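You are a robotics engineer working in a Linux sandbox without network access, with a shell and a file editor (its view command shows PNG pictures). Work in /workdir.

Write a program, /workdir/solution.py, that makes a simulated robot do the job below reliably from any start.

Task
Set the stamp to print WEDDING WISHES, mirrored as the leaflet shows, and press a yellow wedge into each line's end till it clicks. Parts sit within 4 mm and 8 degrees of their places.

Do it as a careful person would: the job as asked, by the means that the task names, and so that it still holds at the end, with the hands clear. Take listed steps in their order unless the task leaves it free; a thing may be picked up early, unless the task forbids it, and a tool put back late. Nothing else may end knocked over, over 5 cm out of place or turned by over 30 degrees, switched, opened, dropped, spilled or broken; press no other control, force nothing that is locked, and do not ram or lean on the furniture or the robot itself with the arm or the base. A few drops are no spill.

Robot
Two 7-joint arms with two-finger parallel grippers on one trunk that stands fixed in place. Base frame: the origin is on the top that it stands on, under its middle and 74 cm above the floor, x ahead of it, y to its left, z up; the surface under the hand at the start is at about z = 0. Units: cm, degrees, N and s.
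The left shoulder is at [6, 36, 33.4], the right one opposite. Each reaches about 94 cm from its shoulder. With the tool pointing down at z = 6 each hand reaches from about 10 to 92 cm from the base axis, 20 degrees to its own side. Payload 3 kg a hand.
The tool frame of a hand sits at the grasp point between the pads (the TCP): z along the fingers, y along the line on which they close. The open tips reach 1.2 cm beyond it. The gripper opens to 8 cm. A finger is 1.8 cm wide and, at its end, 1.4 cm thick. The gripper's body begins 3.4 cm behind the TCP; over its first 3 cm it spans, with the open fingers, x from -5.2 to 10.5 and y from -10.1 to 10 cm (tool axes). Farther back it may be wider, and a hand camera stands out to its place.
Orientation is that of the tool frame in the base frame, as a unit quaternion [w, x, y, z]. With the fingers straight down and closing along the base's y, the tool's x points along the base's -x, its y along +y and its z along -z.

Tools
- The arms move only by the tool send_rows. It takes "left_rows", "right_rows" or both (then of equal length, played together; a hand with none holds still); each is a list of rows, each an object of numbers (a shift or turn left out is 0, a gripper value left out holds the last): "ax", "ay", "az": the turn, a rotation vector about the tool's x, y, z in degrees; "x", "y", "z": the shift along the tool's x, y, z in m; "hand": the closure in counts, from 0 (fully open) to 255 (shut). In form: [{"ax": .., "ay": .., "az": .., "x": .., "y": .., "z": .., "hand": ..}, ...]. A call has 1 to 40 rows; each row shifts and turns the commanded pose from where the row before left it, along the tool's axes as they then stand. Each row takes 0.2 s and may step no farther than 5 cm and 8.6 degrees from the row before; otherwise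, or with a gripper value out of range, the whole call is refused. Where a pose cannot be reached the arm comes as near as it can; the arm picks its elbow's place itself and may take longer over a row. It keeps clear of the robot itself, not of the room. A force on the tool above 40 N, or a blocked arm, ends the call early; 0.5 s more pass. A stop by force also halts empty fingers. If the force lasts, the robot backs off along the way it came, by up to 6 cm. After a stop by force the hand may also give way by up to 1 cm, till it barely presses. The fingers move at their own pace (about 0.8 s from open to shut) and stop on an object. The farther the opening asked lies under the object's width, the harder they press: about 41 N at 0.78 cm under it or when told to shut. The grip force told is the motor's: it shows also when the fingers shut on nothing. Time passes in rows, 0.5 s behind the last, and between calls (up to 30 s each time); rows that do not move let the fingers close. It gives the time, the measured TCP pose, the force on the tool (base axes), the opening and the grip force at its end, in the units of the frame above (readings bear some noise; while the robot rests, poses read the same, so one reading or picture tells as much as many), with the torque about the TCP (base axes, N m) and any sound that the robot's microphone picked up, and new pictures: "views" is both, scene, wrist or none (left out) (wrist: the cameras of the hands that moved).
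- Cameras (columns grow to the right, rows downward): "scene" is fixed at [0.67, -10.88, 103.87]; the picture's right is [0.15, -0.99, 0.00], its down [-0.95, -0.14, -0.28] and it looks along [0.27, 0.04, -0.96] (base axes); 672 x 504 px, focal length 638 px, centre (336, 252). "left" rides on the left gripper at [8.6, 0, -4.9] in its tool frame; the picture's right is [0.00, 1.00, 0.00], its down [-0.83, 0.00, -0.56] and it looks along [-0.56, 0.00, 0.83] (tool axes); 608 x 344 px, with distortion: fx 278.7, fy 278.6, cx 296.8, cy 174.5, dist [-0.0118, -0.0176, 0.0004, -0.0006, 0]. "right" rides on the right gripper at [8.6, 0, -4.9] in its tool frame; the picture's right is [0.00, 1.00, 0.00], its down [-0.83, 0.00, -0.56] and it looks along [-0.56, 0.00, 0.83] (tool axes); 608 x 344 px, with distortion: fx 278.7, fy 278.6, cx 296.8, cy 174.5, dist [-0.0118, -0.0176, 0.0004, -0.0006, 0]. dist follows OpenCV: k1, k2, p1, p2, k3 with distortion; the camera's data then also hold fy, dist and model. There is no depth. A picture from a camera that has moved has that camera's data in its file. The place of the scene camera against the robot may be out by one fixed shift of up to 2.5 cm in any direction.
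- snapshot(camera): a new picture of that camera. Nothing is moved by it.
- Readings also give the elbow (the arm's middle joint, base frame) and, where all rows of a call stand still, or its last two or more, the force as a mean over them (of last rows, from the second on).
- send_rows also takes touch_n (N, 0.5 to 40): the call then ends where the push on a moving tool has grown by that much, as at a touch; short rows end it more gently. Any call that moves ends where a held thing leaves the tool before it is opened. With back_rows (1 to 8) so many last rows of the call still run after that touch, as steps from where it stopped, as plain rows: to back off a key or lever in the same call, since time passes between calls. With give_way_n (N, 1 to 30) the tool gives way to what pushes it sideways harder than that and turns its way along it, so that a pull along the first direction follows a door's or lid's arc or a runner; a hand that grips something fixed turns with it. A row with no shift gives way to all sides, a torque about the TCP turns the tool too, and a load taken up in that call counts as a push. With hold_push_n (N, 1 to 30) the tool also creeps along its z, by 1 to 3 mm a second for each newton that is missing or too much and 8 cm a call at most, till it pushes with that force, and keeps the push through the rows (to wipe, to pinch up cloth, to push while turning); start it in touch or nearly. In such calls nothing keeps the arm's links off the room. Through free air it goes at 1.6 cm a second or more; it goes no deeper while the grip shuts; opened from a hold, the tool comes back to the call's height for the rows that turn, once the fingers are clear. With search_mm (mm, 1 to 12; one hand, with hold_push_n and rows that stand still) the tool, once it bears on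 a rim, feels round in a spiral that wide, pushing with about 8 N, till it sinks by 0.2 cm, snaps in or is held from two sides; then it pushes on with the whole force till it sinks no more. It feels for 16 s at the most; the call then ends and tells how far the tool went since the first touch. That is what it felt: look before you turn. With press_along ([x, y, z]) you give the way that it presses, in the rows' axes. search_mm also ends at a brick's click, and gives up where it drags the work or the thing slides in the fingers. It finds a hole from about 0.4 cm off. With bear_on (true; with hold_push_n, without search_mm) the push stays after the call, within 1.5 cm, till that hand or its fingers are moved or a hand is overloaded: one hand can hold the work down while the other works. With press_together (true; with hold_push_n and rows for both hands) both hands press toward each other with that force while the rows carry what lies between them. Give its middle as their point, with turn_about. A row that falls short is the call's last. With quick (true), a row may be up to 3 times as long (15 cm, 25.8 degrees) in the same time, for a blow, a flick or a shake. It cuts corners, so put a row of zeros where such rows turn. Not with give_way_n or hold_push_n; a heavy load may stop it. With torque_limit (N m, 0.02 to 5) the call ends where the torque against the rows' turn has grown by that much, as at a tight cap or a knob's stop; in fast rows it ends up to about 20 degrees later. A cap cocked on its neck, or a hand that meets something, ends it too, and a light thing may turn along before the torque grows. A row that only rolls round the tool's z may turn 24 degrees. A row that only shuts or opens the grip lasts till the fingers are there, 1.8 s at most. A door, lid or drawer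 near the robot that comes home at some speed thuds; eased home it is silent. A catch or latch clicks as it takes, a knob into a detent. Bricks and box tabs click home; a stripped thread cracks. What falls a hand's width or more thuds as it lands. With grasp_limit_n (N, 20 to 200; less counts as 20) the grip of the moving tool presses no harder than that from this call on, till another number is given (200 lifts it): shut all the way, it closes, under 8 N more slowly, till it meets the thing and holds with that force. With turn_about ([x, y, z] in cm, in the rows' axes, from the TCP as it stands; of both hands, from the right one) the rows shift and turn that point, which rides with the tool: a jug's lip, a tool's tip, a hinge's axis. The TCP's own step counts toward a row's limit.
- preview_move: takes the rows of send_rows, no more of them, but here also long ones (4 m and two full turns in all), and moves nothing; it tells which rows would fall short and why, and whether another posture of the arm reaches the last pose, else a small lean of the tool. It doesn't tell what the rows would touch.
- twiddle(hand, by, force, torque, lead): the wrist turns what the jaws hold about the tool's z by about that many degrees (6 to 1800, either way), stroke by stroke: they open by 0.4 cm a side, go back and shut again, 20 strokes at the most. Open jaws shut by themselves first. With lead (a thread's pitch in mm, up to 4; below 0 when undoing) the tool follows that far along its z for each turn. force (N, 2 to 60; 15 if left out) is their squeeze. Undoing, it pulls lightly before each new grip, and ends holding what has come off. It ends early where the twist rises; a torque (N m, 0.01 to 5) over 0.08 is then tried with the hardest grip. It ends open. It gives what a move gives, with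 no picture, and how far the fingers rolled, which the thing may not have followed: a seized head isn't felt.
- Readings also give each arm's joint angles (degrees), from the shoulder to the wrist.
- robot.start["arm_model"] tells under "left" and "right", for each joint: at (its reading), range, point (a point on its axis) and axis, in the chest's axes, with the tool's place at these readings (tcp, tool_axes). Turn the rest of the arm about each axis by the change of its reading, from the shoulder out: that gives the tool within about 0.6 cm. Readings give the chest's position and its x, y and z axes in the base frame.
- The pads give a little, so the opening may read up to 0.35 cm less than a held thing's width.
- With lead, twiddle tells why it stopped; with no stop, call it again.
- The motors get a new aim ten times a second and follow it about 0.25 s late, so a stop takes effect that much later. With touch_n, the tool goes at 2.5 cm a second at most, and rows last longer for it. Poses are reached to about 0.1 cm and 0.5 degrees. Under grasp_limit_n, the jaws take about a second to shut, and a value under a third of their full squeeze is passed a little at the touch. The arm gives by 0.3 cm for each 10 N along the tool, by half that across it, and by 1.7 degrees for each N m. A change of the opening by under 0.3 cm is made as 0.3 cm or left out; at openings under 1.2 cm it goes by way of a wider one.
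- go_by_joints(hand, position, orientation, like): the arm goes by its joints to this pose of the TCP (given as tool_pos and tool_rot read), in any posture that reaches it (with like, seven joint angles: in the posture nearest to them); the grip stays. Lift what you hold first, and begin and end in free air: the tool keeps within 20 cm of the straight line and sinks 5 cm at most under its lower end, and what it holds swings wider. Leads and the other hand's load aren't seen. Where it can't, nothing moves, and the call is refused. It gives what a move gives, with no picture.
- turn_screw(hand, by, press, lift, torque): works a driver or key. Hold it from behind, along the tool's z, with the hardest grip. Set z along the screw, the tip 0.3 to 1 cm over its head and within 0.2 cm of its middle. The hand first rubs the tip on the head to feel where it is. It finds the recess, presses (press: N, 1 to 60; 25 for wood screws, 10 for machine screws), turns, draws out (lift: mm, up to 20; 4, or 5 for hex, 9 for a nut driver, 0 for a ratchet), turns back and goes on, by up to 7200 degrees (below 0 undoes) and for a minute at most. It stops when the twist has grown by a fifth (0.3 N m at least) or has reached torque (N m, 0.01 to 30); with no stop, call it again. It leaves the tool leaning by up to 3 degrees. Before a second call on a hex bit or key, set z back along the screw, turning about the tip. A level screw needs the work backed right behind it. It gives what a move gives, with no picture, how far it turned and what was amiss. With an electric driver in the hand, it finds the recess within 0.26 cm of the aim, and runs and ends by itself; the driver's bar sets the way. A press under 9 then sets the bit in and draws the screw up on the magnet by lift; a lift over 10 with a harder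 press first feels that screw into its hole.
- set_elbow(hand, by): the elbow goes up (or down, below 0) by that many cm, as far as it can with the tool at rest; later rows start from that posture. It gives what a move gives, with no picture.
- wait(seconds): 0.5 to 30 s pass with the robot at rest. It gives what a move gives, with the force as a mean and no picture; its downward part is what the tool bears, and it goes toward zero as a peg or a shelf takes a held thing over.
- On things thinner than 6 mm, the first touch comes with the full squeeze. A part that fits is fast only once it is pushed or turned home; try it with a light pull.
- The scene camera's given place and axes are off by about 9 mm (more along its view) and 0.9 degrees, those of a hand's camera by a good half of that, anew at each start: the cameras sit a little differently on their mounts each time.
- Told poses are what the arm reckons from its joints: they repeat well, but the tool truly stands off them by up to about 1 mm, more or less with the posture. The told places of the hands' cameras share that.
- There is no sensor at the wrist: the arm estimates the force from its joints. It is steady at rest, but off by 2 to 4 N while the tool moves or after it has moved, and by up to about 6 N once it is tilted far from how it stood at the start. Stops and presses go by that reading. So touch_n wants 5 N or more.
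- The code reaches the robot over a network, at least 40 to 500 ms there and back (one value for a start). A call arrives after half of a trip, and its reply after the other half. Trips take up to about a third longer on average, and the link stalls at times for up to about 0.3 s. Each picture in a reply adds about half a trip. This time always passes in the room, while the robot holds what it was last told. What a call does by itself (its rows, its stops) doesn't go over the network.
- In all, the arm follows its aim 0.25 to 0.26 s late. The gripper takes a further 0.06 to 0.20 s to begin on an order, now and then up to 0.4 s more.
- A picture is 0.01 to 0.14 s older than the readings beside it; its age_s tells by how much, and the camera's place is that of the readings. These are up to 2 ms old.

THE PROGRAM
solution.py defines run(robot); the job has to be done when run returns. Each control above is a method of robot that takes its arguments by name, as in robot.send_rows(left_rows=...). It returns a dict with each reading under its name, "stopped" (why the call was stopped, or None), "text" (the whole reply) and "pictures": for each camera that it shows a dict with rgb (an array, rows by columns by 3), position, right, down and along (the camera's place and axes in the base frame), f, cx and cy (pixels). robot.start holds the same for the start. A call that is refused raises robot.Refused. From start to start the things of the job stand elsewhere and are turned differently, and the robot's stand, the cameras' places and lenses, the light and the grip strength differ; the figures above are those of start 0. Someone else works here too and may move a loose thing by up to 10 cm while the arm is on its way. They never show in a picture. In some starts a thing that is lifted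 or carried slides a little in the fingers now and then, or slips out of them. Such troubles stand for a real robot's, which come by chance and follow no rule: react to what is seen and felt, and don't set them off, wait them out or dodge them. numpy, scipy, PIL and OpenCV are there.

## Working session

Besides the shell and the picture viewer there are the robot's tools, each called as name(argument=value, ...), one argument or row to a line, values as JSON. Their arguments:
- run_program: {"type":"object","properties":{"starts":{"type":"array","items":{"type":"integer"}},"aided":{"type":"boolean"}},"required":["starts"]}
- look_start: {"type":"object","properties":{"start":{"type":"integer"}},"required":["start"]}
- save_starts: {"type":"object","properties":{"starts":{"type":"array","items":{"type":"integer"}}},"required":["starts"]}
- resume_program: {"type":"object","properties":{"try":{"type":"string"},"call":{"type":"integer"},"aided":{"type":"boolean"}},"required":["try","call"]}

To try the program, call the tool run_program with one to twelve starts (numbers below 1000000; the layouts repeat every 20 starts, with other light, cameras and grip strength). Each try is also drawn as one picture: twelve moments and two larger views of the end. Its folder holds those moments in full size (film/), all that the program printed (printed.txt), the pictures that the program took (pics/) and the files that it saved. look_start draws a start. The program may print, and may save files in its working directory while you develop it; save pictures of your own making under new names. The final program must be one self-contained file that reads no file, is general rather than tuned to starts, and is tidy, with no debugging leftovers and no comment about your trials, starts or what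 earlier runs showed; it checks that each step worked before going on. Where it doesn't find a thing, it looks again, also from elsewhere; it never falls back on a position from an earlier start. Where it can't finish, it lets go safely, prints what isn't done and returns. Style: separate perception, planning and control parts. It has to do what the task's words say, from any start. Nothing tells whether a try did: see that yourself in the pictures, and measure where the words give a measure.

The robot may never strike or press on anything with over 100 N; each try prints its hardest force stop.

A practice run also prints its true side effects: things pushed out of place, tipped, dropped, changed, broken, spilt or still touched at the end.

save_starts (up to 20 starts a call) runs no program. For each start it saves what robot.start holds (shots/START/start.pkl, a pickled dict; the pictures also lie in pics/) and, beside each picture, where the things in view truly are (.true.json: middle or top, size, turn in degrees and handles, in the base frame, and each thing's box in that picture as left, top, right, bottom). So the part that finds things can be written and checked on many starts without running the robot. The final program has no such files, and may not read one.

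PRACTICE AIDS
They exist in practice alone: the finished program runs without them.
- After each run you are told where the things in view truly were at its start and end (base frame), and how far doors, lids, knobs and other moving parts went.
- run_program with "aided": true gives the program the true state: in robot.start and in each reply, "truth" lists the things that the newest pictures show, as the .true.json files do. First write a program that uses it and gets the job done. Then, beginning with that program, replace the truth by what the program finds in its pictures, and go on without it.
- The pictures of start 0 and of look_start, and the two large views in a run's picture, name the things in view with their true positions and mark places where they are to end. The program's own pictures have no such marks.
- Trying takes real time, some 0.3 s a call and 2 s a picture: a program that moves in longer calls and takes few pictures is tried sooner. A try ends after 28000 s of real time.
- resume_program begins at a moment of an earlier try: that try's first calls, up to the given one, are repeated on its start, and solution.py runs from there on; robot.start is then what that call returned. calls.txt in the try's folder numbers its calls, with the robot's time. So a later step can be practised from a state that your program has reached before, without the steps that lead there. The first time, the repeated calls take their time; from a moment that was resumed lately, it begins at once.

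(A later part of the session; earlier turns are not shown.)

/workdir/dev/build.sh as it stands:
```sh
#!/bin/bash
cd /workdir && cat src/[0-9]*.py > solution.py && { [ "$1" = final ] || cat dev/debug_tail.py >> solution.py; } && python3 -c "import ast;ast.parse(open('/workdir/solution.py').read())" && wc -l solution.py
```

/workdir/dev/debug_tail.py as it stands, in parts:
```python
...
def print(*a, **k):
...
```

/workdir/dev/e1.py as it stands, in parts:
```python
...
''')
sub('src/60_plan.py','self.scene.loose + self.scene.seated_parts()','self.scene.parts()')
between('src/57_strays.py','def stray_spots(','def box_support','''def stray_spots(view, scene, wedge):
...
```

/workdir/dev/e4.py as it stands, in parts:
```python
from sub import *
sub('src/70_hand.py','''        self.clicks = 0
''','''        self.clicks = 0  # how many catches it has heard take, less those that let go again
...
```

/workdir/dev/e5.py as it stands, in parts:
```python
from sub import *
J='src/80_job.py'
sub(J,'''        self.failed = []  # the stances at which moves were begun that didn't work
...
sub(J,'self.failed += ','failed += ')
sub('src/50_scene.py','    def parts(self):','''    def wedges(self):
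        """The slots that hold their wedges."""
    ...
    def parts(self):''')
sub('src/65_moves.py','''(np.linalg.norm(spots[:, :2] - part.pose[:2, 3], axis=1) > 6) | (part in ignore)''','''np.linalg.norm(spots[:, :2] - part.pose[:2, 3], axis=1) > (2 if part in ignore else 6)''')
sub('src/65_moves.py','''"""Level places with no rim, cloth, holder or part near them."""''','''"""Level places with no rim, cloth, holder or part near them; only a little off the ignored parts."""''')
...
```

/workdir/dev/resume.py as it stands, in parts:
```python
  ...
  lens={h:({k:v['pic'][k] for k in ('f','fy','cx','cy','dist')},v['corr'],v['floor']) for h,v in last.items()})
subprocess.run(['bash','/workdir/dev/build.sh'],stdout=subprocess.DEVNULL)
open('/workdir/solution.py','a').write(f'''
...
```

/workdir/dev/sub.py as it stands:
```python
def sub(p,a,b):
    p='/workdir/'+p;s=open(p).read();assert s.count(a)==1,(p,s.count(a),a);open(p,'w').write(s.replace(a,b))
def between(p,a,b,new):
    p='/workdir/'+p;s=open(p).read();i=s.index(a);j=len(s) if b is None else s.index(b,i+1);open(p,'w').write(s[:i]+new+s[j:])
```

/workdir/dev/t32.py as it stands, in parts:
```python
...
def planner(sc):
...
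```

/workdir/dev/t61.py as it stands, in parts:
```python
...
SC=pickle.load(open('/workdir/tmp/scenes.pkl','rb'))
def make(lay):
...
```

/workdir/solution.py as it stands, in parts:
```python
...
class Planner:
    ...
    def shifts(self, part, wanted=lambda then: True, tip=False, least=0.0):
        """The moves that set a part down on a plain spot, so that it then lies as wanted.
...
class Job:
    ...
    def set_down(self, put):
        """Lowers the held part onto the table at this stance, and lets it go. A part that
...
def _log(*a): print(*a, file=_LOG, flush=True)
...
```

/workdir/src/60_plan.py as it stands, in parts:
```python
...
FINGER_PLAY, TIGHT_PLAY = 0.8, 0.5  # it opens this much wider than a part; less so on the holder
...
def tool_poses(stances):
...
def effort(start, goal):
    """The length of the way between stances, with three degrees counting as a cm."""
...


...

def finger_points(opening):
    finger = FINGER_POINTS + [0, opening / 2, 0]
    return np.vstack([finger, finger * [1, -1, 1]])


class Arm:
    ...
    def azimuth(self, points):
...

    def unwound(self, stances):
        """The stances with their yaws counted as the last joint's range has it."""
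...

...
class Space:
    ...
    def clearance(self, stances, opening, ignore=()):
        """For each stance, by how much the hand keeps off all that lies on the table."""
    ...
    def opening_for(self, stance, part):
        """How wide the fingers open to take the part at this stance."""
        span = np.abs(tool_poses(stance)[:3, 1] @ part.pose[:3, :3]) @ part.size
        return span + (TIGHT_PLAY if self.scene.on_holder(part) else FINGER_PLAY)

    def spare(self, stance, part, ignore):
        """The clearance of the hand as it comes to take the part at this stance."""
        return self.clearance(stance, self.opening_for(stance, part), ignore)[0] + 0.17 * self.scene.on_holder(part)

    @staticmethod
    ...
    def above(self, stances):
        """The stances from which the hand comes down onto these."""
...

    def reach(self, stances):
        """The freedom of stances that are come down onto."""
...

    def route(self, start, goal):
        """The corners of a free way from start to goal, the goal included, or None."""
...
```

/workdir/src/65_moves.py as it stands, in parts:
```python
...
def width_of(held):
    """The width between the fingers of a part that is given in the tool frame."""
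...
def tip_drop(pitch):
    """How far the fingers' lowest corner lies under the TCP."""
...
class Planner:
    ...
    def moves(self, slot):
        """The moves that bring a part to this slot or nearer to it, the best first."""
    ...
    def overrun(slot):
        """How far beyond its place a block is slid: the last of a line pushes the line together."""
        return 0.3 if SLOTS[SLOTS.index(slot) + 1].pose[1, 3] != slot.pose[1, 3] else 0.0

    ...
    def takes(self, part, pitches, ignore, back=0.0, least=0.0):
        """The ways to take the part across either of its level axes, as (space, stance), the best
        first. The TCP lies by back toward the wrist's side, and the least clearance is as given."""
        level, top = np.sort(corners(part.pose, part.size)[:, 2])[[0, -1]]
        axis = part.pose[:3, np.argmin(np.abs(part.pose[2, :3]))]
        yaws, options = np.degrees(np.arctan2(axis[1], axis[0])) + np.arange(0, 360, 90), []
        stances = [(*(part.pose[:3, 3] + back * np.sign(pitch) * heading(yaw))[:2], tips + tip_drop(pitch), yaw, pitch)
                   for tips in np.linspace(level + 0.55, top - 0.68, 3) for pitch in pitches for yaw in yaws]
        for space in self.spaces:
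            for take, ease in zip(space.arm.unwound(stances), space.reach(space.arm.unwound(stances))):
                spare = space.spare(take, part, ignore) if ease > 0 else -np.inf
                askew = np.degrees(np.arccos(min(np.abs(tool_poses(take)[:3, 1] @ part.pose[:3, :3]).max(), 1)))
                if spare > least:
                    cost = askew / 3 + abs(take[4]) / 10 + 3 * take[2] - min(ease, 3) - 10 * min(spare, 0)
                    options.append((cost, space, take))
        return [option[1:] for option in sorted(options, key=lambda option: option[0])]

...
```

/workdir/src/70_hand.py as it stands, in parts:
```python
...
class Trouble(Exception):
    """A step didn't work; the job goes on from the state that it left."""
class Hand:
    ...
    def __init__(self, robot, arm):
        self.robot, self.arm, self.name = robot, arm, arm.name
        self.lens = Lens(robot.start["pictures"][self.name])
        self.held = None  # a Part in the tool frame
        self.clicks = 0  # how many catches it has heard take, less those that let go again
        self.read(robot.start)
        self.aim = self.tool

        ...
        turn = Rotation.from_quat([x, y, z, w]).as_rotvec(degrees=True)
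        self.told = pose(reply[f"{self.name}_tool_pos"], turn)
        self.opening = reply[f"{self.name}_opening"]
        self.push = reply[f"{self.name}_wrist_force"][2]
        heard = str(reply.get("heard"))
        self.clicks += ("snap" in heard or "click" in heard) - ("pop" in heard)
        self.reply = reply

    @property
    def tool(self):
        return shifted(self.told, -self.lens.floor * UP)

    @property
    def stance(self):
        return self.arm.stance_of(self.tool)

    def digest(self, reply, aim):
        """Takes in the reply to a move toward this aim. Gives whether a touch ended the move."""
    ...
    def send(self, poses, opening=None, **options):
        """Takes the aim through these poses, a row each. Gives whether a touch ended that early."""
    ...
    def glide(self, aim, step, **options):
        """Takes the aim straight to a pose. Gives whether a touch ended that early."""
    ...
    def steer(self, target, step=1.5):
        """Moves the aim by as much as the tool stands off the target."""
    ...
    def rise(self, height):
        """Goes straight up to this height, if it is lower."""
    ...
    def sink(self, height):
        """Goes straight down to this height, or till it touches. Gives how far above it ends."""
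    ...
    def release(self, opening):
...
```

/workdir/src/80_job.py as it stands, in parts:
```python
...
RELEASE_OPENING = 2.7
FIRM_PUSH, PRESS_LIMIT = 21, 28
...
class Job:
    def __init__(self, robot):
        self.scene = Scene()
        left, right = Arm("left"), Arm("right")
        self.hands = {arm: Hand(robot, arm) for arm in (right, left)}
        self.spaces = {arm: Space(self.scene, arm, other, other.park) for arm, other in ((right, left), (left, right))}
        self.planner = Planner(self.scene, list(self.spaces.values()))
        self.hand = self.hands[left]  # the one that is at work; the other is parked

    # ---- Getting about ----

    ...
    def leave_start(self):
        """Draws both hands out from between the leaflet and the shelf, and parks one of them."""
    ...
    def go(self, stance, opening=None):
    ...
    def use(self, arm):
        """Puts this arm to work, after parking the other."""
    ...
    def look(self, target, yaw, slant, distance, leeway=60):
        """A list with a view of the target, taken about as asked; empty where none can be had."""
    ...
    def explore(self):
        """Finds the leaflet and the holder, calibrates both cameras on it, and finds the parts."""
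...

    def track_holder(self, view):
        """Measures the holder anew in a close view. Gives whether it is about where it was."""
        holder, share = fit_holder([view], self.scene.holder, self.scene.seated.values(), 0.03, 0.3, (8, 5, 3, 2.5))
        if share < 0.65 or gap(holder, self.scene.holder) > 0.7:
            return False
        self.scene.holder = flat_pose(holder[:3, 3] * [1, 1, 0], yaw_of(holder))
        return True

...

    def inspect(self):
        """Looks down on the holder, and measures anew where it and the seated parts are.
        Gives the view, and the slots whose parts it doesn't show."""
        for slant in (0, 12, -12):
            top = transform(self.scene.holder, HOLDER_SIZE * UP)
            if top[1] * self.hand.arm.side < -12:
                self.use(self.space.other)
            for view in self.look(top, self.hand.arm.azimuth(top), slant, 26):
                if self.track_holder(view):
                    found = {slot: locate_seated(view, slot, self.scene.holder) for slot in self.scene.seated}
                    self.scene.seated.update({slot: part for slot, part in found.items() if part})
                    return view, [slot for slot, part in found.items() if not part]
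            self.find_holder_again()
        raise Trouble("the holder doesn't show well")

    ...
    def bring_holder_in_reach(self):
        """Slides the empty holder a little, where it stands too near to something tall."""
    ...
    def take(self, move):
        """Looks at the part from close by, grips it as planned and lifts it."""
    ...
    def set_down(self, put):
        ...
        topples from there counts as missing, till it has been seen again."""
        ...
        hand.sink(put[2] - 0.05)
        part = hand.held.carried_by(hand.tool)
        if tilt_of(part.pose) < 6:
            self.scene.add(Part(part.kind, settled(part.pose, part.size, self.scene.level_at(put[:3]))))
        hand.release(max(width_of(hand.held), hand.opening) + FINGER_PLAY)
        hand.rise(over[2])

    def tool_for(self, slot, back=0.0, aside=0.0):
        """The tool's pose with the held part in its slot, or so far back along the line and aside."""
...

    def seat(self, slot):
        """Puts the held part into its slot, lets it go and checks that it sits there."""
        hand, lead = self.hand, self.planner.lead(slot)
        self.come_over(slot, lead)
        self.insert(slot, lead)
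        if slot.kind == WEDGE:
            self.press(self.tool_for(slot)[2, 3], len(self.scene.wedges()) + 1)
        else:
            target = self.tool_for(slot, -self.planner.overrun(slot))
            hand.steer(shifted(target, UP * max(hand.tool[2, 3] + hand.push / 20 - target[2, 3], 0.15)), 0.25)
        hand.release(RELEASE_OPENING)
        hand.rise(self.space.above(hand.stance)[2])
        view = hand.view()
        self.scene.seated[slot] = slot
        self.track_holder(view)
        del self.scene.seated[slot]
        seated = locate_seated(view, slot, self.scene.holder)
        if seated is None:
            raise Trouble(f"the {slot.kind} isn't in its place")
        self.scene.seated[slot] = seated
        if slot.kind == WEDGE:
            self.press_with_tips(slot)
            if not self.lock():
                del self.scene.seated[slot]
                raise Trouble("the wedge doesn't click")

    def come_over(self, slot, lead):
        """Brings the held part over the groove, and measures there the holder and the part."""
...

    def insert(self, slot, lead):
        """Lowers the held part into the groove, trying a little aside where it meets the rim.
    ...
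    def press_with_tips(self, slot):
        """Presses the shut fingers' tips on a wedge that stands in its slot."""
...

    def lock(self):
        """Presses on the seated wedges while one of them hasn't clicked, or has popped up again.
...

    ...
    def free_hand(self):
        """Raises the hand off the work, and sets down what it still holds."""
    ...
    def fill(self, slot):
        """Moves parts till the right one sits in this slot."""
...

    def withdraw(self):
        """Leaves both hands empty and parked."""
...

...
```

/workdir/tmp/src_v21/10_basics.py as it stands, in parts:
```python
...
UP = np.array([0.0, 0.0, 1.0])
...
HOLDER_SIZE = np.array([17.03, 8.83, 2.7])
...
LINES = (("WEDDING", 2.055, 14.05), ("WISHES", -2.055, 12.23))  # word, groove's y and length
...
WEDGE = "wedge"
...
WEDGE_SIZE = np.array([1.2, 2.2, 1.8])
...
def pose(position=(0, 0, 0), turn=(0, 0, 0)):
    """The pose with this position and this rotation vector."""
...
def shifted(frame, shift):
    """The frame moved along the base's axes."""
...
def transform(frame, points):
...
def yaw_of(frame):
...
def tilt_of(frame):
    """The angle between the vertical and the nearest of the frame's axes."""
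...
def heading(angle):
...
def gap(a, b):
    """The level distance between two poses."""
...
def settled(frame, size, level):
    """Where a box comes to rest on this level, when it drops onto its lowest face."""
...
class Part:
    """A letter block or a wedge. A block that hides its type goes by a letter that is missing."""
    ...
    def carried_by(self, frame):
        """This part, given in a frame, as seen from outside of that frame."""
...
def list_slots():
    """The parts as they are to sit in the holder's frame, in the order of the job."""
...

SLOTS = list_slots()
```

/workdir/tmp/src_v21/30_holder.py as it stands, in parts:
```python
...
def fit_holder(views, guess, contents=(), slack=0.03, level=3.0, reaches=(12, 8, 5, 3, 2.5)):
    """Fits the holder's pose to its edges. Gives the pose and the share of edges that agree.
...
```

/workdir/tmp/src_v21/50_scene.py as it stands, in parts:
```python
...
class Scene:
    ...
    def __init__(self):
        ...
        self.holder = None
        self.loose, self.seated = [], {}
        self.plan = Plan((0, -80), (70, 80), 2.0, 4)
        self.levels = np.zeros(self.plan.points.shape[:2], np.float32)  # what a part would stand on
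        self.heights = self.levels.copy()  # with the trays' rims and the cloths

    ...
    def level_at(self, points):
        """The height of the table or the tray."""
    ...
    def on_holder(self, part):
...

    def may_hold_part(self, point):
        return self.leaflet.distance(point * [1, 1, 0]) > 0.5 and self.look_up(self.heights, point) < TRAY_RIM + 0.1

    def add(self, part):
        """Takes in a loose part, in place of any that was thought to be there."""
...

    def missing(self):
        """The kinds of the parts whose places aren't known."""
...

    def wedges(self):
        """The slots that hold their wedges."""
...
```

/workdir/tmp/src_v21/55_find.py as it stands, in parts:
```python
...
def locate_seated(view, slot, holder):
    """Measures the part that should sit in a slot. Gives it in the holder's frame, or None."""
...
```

```bash
cd /workdir; cp -r src tmp/src_v22; cat > tmp/ed23.py <<'EOF'
import sys; sys.path.insert(0,'/workdir/dev')
from sub import *
J='src/80_job.py'
between(J,'    def seat(self, slot):','    def come_over(','''    def seat(self, slot):
        """Puts the held part into its slot and checks that it sits there. A wedge is pressed home."""
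        hand, lead = self.hand, self.planner.lead(slot)
        self.come_over(slot, lead)
        try:
            self.insert(slot, lead)
            if slot.kind != WEDGE:
                self.slide_home(slot)
            hand.release(RELEASE_OPENING)
        except Trouble:
            if hand.held is not None:  # a part that has left the hand may sit in its slot all the same
                raise
        hand.rise(self.space.above(hand.stance)[2])
        view = hand.view()
        self.track_holder(view, [slot])
        seated = locate_seated(view, slot, self.scene.holder)
        if seated is None:
            raise Trouble(f"the {slot.kind} isn't in its place")
        self.scene.seated[slot] = seated
        if slot.kind == WEDGE:
            self.press(slot)
            if not self.lock():
                del self.scene.seated[slot]
                raise Trouble("the wedge doesn't click")

''')
sub(J,'''    def track_holder(self, view):
        """Measures the holder anew in a close view. Gives whether it is about where it was."""
        holder, share = fit_holder([view], self.scene.holder, self.scene.seated.values(), 0.03, 0.3, (8, 5, 3, 2.5))
''','''    def track_holder(self, view, added=()):
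        """Measures the holder anew in a close view. Gives whether it is about where it was."""
        parts = [*self.scene.seated.values(), *added]
        holder, share = fit_holder([view], self.scene.holder, parts, 0.03, 0.3, (8, 5, 3, 2.5))
''')
between(J,'    @property\n    def locked(self):','    def lock(self):','''    def slide_home(self, slot):
        """Slides the held block along the groove to its place, just off the floor."""
        hand, target = self.hand, self.tool_for(slot, -self.planner.overrun(slot))
        hand.steer(shifted(target, UP * max(hand.tool[2, 3] + hand.push / 20 - target[2, 3], 0.15)), 0.25)

    # ---- Locking the lines ----

    @property
    def locked(self):
        """How many wedges have clicked home."""
        return sum(hand.clicks for hand in self.hands.values())

    def press(self, slot):
        """Presses the shut fingers' tips on a wedge that stands in its slot, in small steps,
        till it has clicked and the push is firm."""
        top = self.scene.holder @ slot.pose @ pose((-0.55, 0, WEDGE_SIZE[2] / 2 + 1.2))
        options = [(space, space.arm.unwound([*top[:3, 3], yaw_of(top) + flip, 0]))
                   for space in self.spaces.values() for flip in (0, 180)]
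        space, stance = min(options, key=lambda option: (-min(option[0].reach([option[1]])[0], 0),
                                                         effort(self.hand.stance, option[1])))
        self.use(space.arm)
        self.go(space.above(stance), opening=0)
        hand = self.hand
        hand.steer(tool_poses(stance + [0, 0, 1.5, 0, 0]))
        if hand.sink(stance[2]) < 0.6:
            for height in hand.tool[2, 3] - np.arange(0.2, 2.1, 0.2):
                enough = FIRM_PUSH if self.locked >= len(self.scene.wedges()) else PRESS_LIMIT
                hand.glide(shifted(hand.aim, UP * (height - hand.aim[2, 3])), 0.2)
                if hand.push > enough:
                    break
        hand.rise(space.above(stance)[2])

''')
sub(J,'''                self.press_with_tips(slot)
        return self.locked''','''                self.press(slot)
        return self.locked''')
sub(J,'''        part = hand.held.carried_by(hand.tool)
        if tilt_of(part.pose) < 6:
            self.scene.add(Part(part.kind, settled(part.pose, part.size, self.scene.level_at(put[:3]))))
        hand.release(max(width_of(hand.held), hand.opening) + FINGER_PLAY)
''','''        part = hand.held.carried_by(hand.tool)
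        hand.release(max(width_of(hand.held), hand.opening) + FINGER_PLAY)
        if tilt_of(part.pose) < 6:
            self.scene.add(Part(part.kind, settled(part.pose, part.size, self.scene.level_at(put[:3]))))
''')
sub(J,'''    def inspect(self):
        """Looks down on the holder, and measures anew where it and the seated parts are.
        Gives the view, and the slots whose parts it doesn't show."""
        for slant in (0, 12, -12):
            top = transform(self.scene.holder, HOLDER_SIZE * UP)
            if top[1] * self.hand.arm.side < -12:
                self.use(self.space.other)
            for view in self.look(top, self.hand.arm.azimuth(top), slant, 26):
''','''    def inspect(self, turn=0):
        """Looks down on the holder, and measures anew where it and the seated parts are.
        Gives the view, and the slots whose parts it doesn't show."""
        for slant in (0, 12, -12):
            top = transform(self.scene.holder, HOLDER_SIZE * UP)
            if top[1] * self.hand.arm.side < -12:
                self.use(self.space.other)
            for view in self.look(top, self.hand.arm.azimuth(top) + turn, slant, 26):
''')
between(J,'    def withdraw(self):',None,'''    def proofread(self):
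        """The filled slots that show their parts in none of several views."""
        faulty = set(self.scene.seated)
        for turn in (0, 50, -50):
            if faulty:
                with suppress(Trouble):
                    faulty &= set(self.inspect(turn)[1])
        return faulty

    def complete(self, slots):
        """Fills these slots and proofreads the lines. A line with a fault is set anew from there on."""
        for _ in range(3):
            self.scene.unseat(self.faulty)
            for slot in slots:
                self.fill(slot)
            self.faulty = self.proofread()
            if not self.faulty:
                return

    def withdraw(self):
        """Leaves both hands empty and parked."""
        for _ in range(3):
            try:
                self.free_hand()
                return self.go(self.hand.arm.park)
            except Exception as error:
                print(f"While withdrawing: {error}")

    def run(self):
        try:
            self.leave_start()
            self.explore()
            self.bring_holder_in_reach()
            self.complete([slot for slot in SLOTS if slot.kind != WEDGE])
            self.complete(SLOTS)
            self.lock()
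        except Exception as reason:  # whatever stops the job, the hands let go and withdraw
            print(f"Stopping: {reason}")
        self.withdraw()
        undone = [slot.kind for slot in SLOTS if slot not in self.scene.seated or slot in self.faulty]
        if undone or self.locked < len(LINES):
            print(f"Not done. Not seen in place: {', '.join(undone) or 'nothing'}. Lines locked: {self.locked}.")
        else:
            print("The stamp is set and locked.")


def run(robot):
    Job(robot).run()
''')
sub(J,'''        self.hand = self.hands[left]  # the one that is at work; the other is parked
''','''        self.hand = self.hands[left]  # the one that is at work; the other is parked
        self.faulty = set()  # filled slots that failed the last proofreading
''')
sub('src/50_scene.py','''    def missing(self):''','''    def unseat(self, faulty):
        """Counts the parts of these slots as missing, and those behind them in their lines as loose."""
        for slot in list(self.seated):
            if any(same_line(slot, other) and slot.pose[0, 3] <= other.pose[0, 3] for other in faulty):
                part = self.seated.pop(slot).carried_by(self.holder)
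                self.loose += [] if slot in faulty else [part]

    def missing(self):''')
sub('src/10_basics.py','''SLOTS = list_slots()
''','''def same_line(slot, other):
    return slot.pose[1, 3] == other.pose[1, 3]


SLOTS = list_slots()
''')
sub('src/65_moves.py','''        return 0.3 if SLOTS[SLOTS.index(slot) + 1].pose[1, 3] != slot.pose[1, 3] else 0.0''','''        return 0.0 if same_line(slot, SLOTS[SLOTS.index(slot) + 1]) else 0.3''')
sub('src/70_hand.py','''        self.held = None
        self.send([self.aim], opening=opening)
''','''        """Opens the fingers. What they held counts as let go once they have moved."""
        before = self.opening
        try:
            self.send([self.aim], opening=opening)
        finally:
            self.held = None if self.opening > before + 0.15 else self.held
''')
sub('src/60_plan.py','''        """The clearance of the hand as it comes to take the part at this stance."""
        return self.clearance(stance, self.opening_for(stance, part), ignore)[0] + 0.17 * self.scene.on_holder(part)
''','''        """The clearance of the hand as it comes to take the part at this stance. Among close
        neighbours it is also that of the shut fingers, which are to catch no other part."""
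        openings = [self.opening_for(stance, part)] + [span_of(part, stance) - 0.4] * self.scene.crowded(part, ignore)
        least = min(self.clearance(stance, opening, ignore)[0] for opening in openings)
        return least + 0.17 * self.scene.on_holder(part)
''')
sub('src/60_plan.py','''        span = np.abs(tool_poses(stance)[:3, 1] @ part.pose[:3, :3]) @ part.size
        return span + (TIGHT''','''        return span_of(part, stance) + (TIGHT''')
sub('src/60_plan.py','''def finger_points(opening):''','''def span_of(part, stance):
    """How wide the part is along the fingers' closing line at this stance."""
    return np.abs(tool_poses(stance)[:3, 1] @ part.pose[:3, :3]) @ part.size


def finger_points(opening):''')
sub('src/50_scene.py','''    def may_hold_part(''','''    def crowded(self, part, ignore):
        """Whether another part lies right beside this one."""
        return any(gap(other.pose, part.pose) < 3 for other in self.parts() if other not in ignore)

    def may_hold_part(''')
sub('src/65_moves.py','''        stances = [(*(part.pose[:3, 3] + back * np.sign(pitch) * heading(yaw))[:2], tips + tip_drop(pitch), yaw, pitch)
                   for tips in np.linspace(level + 0.55, top - 0.68, 3) for pitch in pitches for yaw in yaws]
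''','''        offsets = (0, 0.45, -0.45) if not back and self.scene.crowded(part, ignore) else (0,)
        stances = [(*(part.pose[:3, 3] + (back * np.sign(pitch) + offset) * heading(yaw))[:2],
                    tips + tip_drop(pitch), yaw, pitch) for offset in offsets
                   for tips in np.linspace(level + 0.55, top - 0.68, 3) for pitch in pitches for yaw in yaws]
''')
EOF
python3 tmp/ed23.py; bash dev/build.sh; cat dev/rv.py | head -40
```

```text
2209 solution.py
from off import *
import copy,functools
class Lazy:
    def __init__(s,d): s.d=d;s.L={};s.get=functools.lru_cache(24)(s.make)
    def __len__(s): return len(s.d['views'])
    def __getitem__(s,k):
        if isinstance(k,slice): return [s.get(i) for i in range(len(s))[k]]
        return s.get(range(len(s))[k])
    def make(s,n):
        r=s.d['views'][n];p=dict(r['pic']);p['rgb']=cv2.imdecode(p['rgb'],1)
        if r['hand'] not in s.L: s.L[r['hand']]=Lens(p)
        l=copy.copy(s.L[r['hand']]);l.correction=r['corr'];l.floor=r['floor']
        v=View(p,l,r['told'],r['opening']);v.raw=p['rgb'];v.r=r;v.n=n;v.hand=r['hand']
        v.heldpart=Part(*r['held']) if r['held'] else None
        if v.heldpart: v.held=corners(v.heldpart.pose,v.heldpart.size+.3)
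        return v
def load_views(run):
    d=pickle.load(open(glob.glob(f'/workdir/runs/{run}*/views.pkl')[0],'rb'));return Lazy(d),d
def scene_of(v,d):
    sc=Scene();r=v.r;sc.holder=r['holder'];sc.leaflet=Leaflet(r['leaflet']);sc.loose=[Part(*p) for p in r['loose']]
    sc.seated={SLOTS[k]:Part(*p) for k,p in r['seated'].items()};sc.levels=d['levels']/10;sc.heights=d['heights']/10
    return sc
if __name__=='__main__':
    V,d=load_views(sys.argv[1]);cols=int(sys.argv[2]);sc=float(sys.argv[3])
    tile([V[int(k)].raw for k in sys.argv[4:]],'/workdir/tmp/g.png',cols,sc)
```

```bash
cd /workdir; cat > tmp/ed24.py <<'EOF'
import sys; sys.path.insert(0,'/workdir/dev')
from sub import *
J='src/80_job.py'
sub(J,'''        self.faulty = set()  # filled slots that failed the last proofreading
''','')
sub(J,'''            self.scene.unseat(self.faulty)
''','''            self.scene.unseat_faulty()
''')
sub(J,'''            self.faulty = self.proofread()
            if not self.faulty:''','''            self.scene.faulty = self.proofread()
            if not self.scene.faulty:''')
sub(J,'or slot in self.faulty]','or slot in self.scene.faulty]')
S='src/50_scene.py'
between(S,'    def unseat(self','    def missing(','''    def unseat_faulty(self):
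        """Counts the parts of the faulty slots as missing, and those behind them in their lines as loose."""
        for slot in list(self.seated):
            if any(same_line(slot, other) and slot.pose[0, 3] <= other.pose[0, 3] for other in self.faulty):
                part = self.seated.pop(slot).carried_by(self.holder)
                self.loose += [] if slot in self.faulty else [part]
        self.faulty = set()

''')
sub(S,'''        self.loose, self.seated = [], {}
''','''        self.loose, self.seated = [], {}
        self.faulty = set()  # filled slots that failed the last proofreading
''')
EOF
python3 tmp/ed24.py; bash dev/build.sh; cat > dev/t70.py <<'EOF'
from t61 import *
def sim(sc,verbose):
    P=planner(sc);st={s.arm:s.arm.park for s in P.spaces};n=0
    for slot in SLOTS:
        if slot in sc.seated: continue
        for count in range(20):
            best=None
            for m in itertools.islice(P.moves(slot),12):
                sp=m.space;a,b=sp.above(m.take),sp.above(m.put)
                if sp.route(st[sp.arm],a) and sp.route(a,b): best=m;break
            if best is None: return f'no move for {slot.kind} '+str([(p.kind,bool(sc.on_holder(p))) for p in sc.loose]),n
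            m=best;n+=1
            if verbose: print('  ',m.space.arm.name,m.part.kind,m.take.round(1),m.held.pose[:3,3].round(2),m.put.round(1),m.seats)
            st={s.arm:s.arm.park for s in P.spaces};st[m.space.arm]=m.space.above(m.put)
            sc.loose.remove(m.part)
            if m.seats: sc.seated[slot]=slot;break
            pt=m.held.carried_by(tool_poses(m.put));sc.add(Part(pt.kind,settled(pt.pose,pt.size,sc.level_at(m.put[:3]))))
        else: return f'loop for {slot.kind}',n
    return None,n
for seed in range(int(sys.argv[1]),int(sys.argv[2])):
    rng=np.random.default_rng(seed);lay=sorted(SC)[seed%20];sc=make(lay);sc.loose=[]
    sc.seated={s:s for s in SLOTS};k=int(rng.integers(13));sc.faulty={SLOTS[k]};sc.unseat_faulty()
    sc.loose.append(SLOTS[k].carried_by(sc.holder));t=time.time()
    print(seed,lay,k,sim(sc,len(sys.argv)>3),f'{time.time()-t:.0f}s',flush=True)
EOF
cd dev; timeout 500 python3 t70.py 0 1 v; timeout 400 python3 t70.py 1 12
```

```text
2210 solution.py
   left S [  39.    -9.4    4.7 -175.3   15. ] [-0.47  0.    1.75] [  34.     6.     3.3 -150.    15. ] False
   left wedge [40.6 -9.3  4.1  4.7  0. ] [0.   0.   1.42] [46.  -3.   2.3 -0.   0. ] False
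   left E [37.7 -9.5  4.   4.7  0. ] [ 0.45 -0.    1.13] [43.   6.   2.6  0.   0. ] False
   left E [42.8  6.   2.9  0.   0. ] [ 0.25 -0.    1.37] [37.5 -9.6  4.3  4.7  0. ] True
   right S [ 34.2   6.1   2.9 210.    0. ] [-0.25  0.    1.37] [ 39.3  -9.4   4.3 184.7   0. ] True
   right wedge [46.4 -3.   2.4  0.   0. ] [ 0.4  -0.    1.45] [41.  -9.3  4.2  4.7  0. ] True
0 0 11 (None, 6) 2s
1 1 6 (None, 4) 2s
2 2 10 (None, 8) 2s
3 3 10 (None, 8) 3s
4 4 9 (None, 10) 4s
5 5 8 (None, 12) 5s
6 6 5 (None, 6) 2s
7 7 12 (None, 4) 2s
8 8 9 (None, 11) 13s
9 9 5 (None, 6) 2s
10 10 10 (None, 8) 3s
11 11 1 (None, 14) 4s
```

```bash
cd /workdir; python3 - <<'EOF'
import sys; sys.path.insert(0,'/workdir/dev')
from sub import *
sub('src/50_scene.py','        for slot in list(self.seated):\n','        for slot in list(self.seated)[::-1]:\n')
EOF
cat > dev/repair_tail.py <<'EOF'

_proof = Job.proofread
def _p(self):
    sc=self.scene; n=_ST["proofs"]=_ST.get("proofs",0)+1
    if n==1:
        rng=_ST["rng"]=np.random.default_rng(int(abs(sc.holder[0,3])*1000)); _ST["mode"]="ABCC"[int(rng.integers(4))]; _ST["k"]=int(rng.choice([3,4,5,6,10,11,12]))
    mode,slot=_ST["mode"],SLOTS[_ST["k"]]
    if mode=="A" and n==1 or mode=="B" and n==2:
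        print("FALSE FAULT",mode,_ST["k"]); return {slot}
    if mode=="C" and n==1:
        print("PULL",_ST["k"]); keep=dict(sc.seated); sc.seated.clear()
        part=keep[slot].carried_by(sc.holder); sc.loose.append(part)
        try:
            move=next(self.planner.shifts(part)); self.use(move.space.arm); self.take(move); self.set_down(move.put)
        except Exception as e: print("pull failed",repr(e)); self.free_hand()
        sc.loose=[]; sc.seated.update(keep)
    out=_proof(self); _log("PROOF",[s.kind for s in out])
    if out: print("PROOF",[SLOTS.index(s) for s in out])
    return out
Job.proofread=_p
EOF
bash dev/build.sh; cat dev/repair_tail.py >> solution.py
```

```text
2210 solution.py
```

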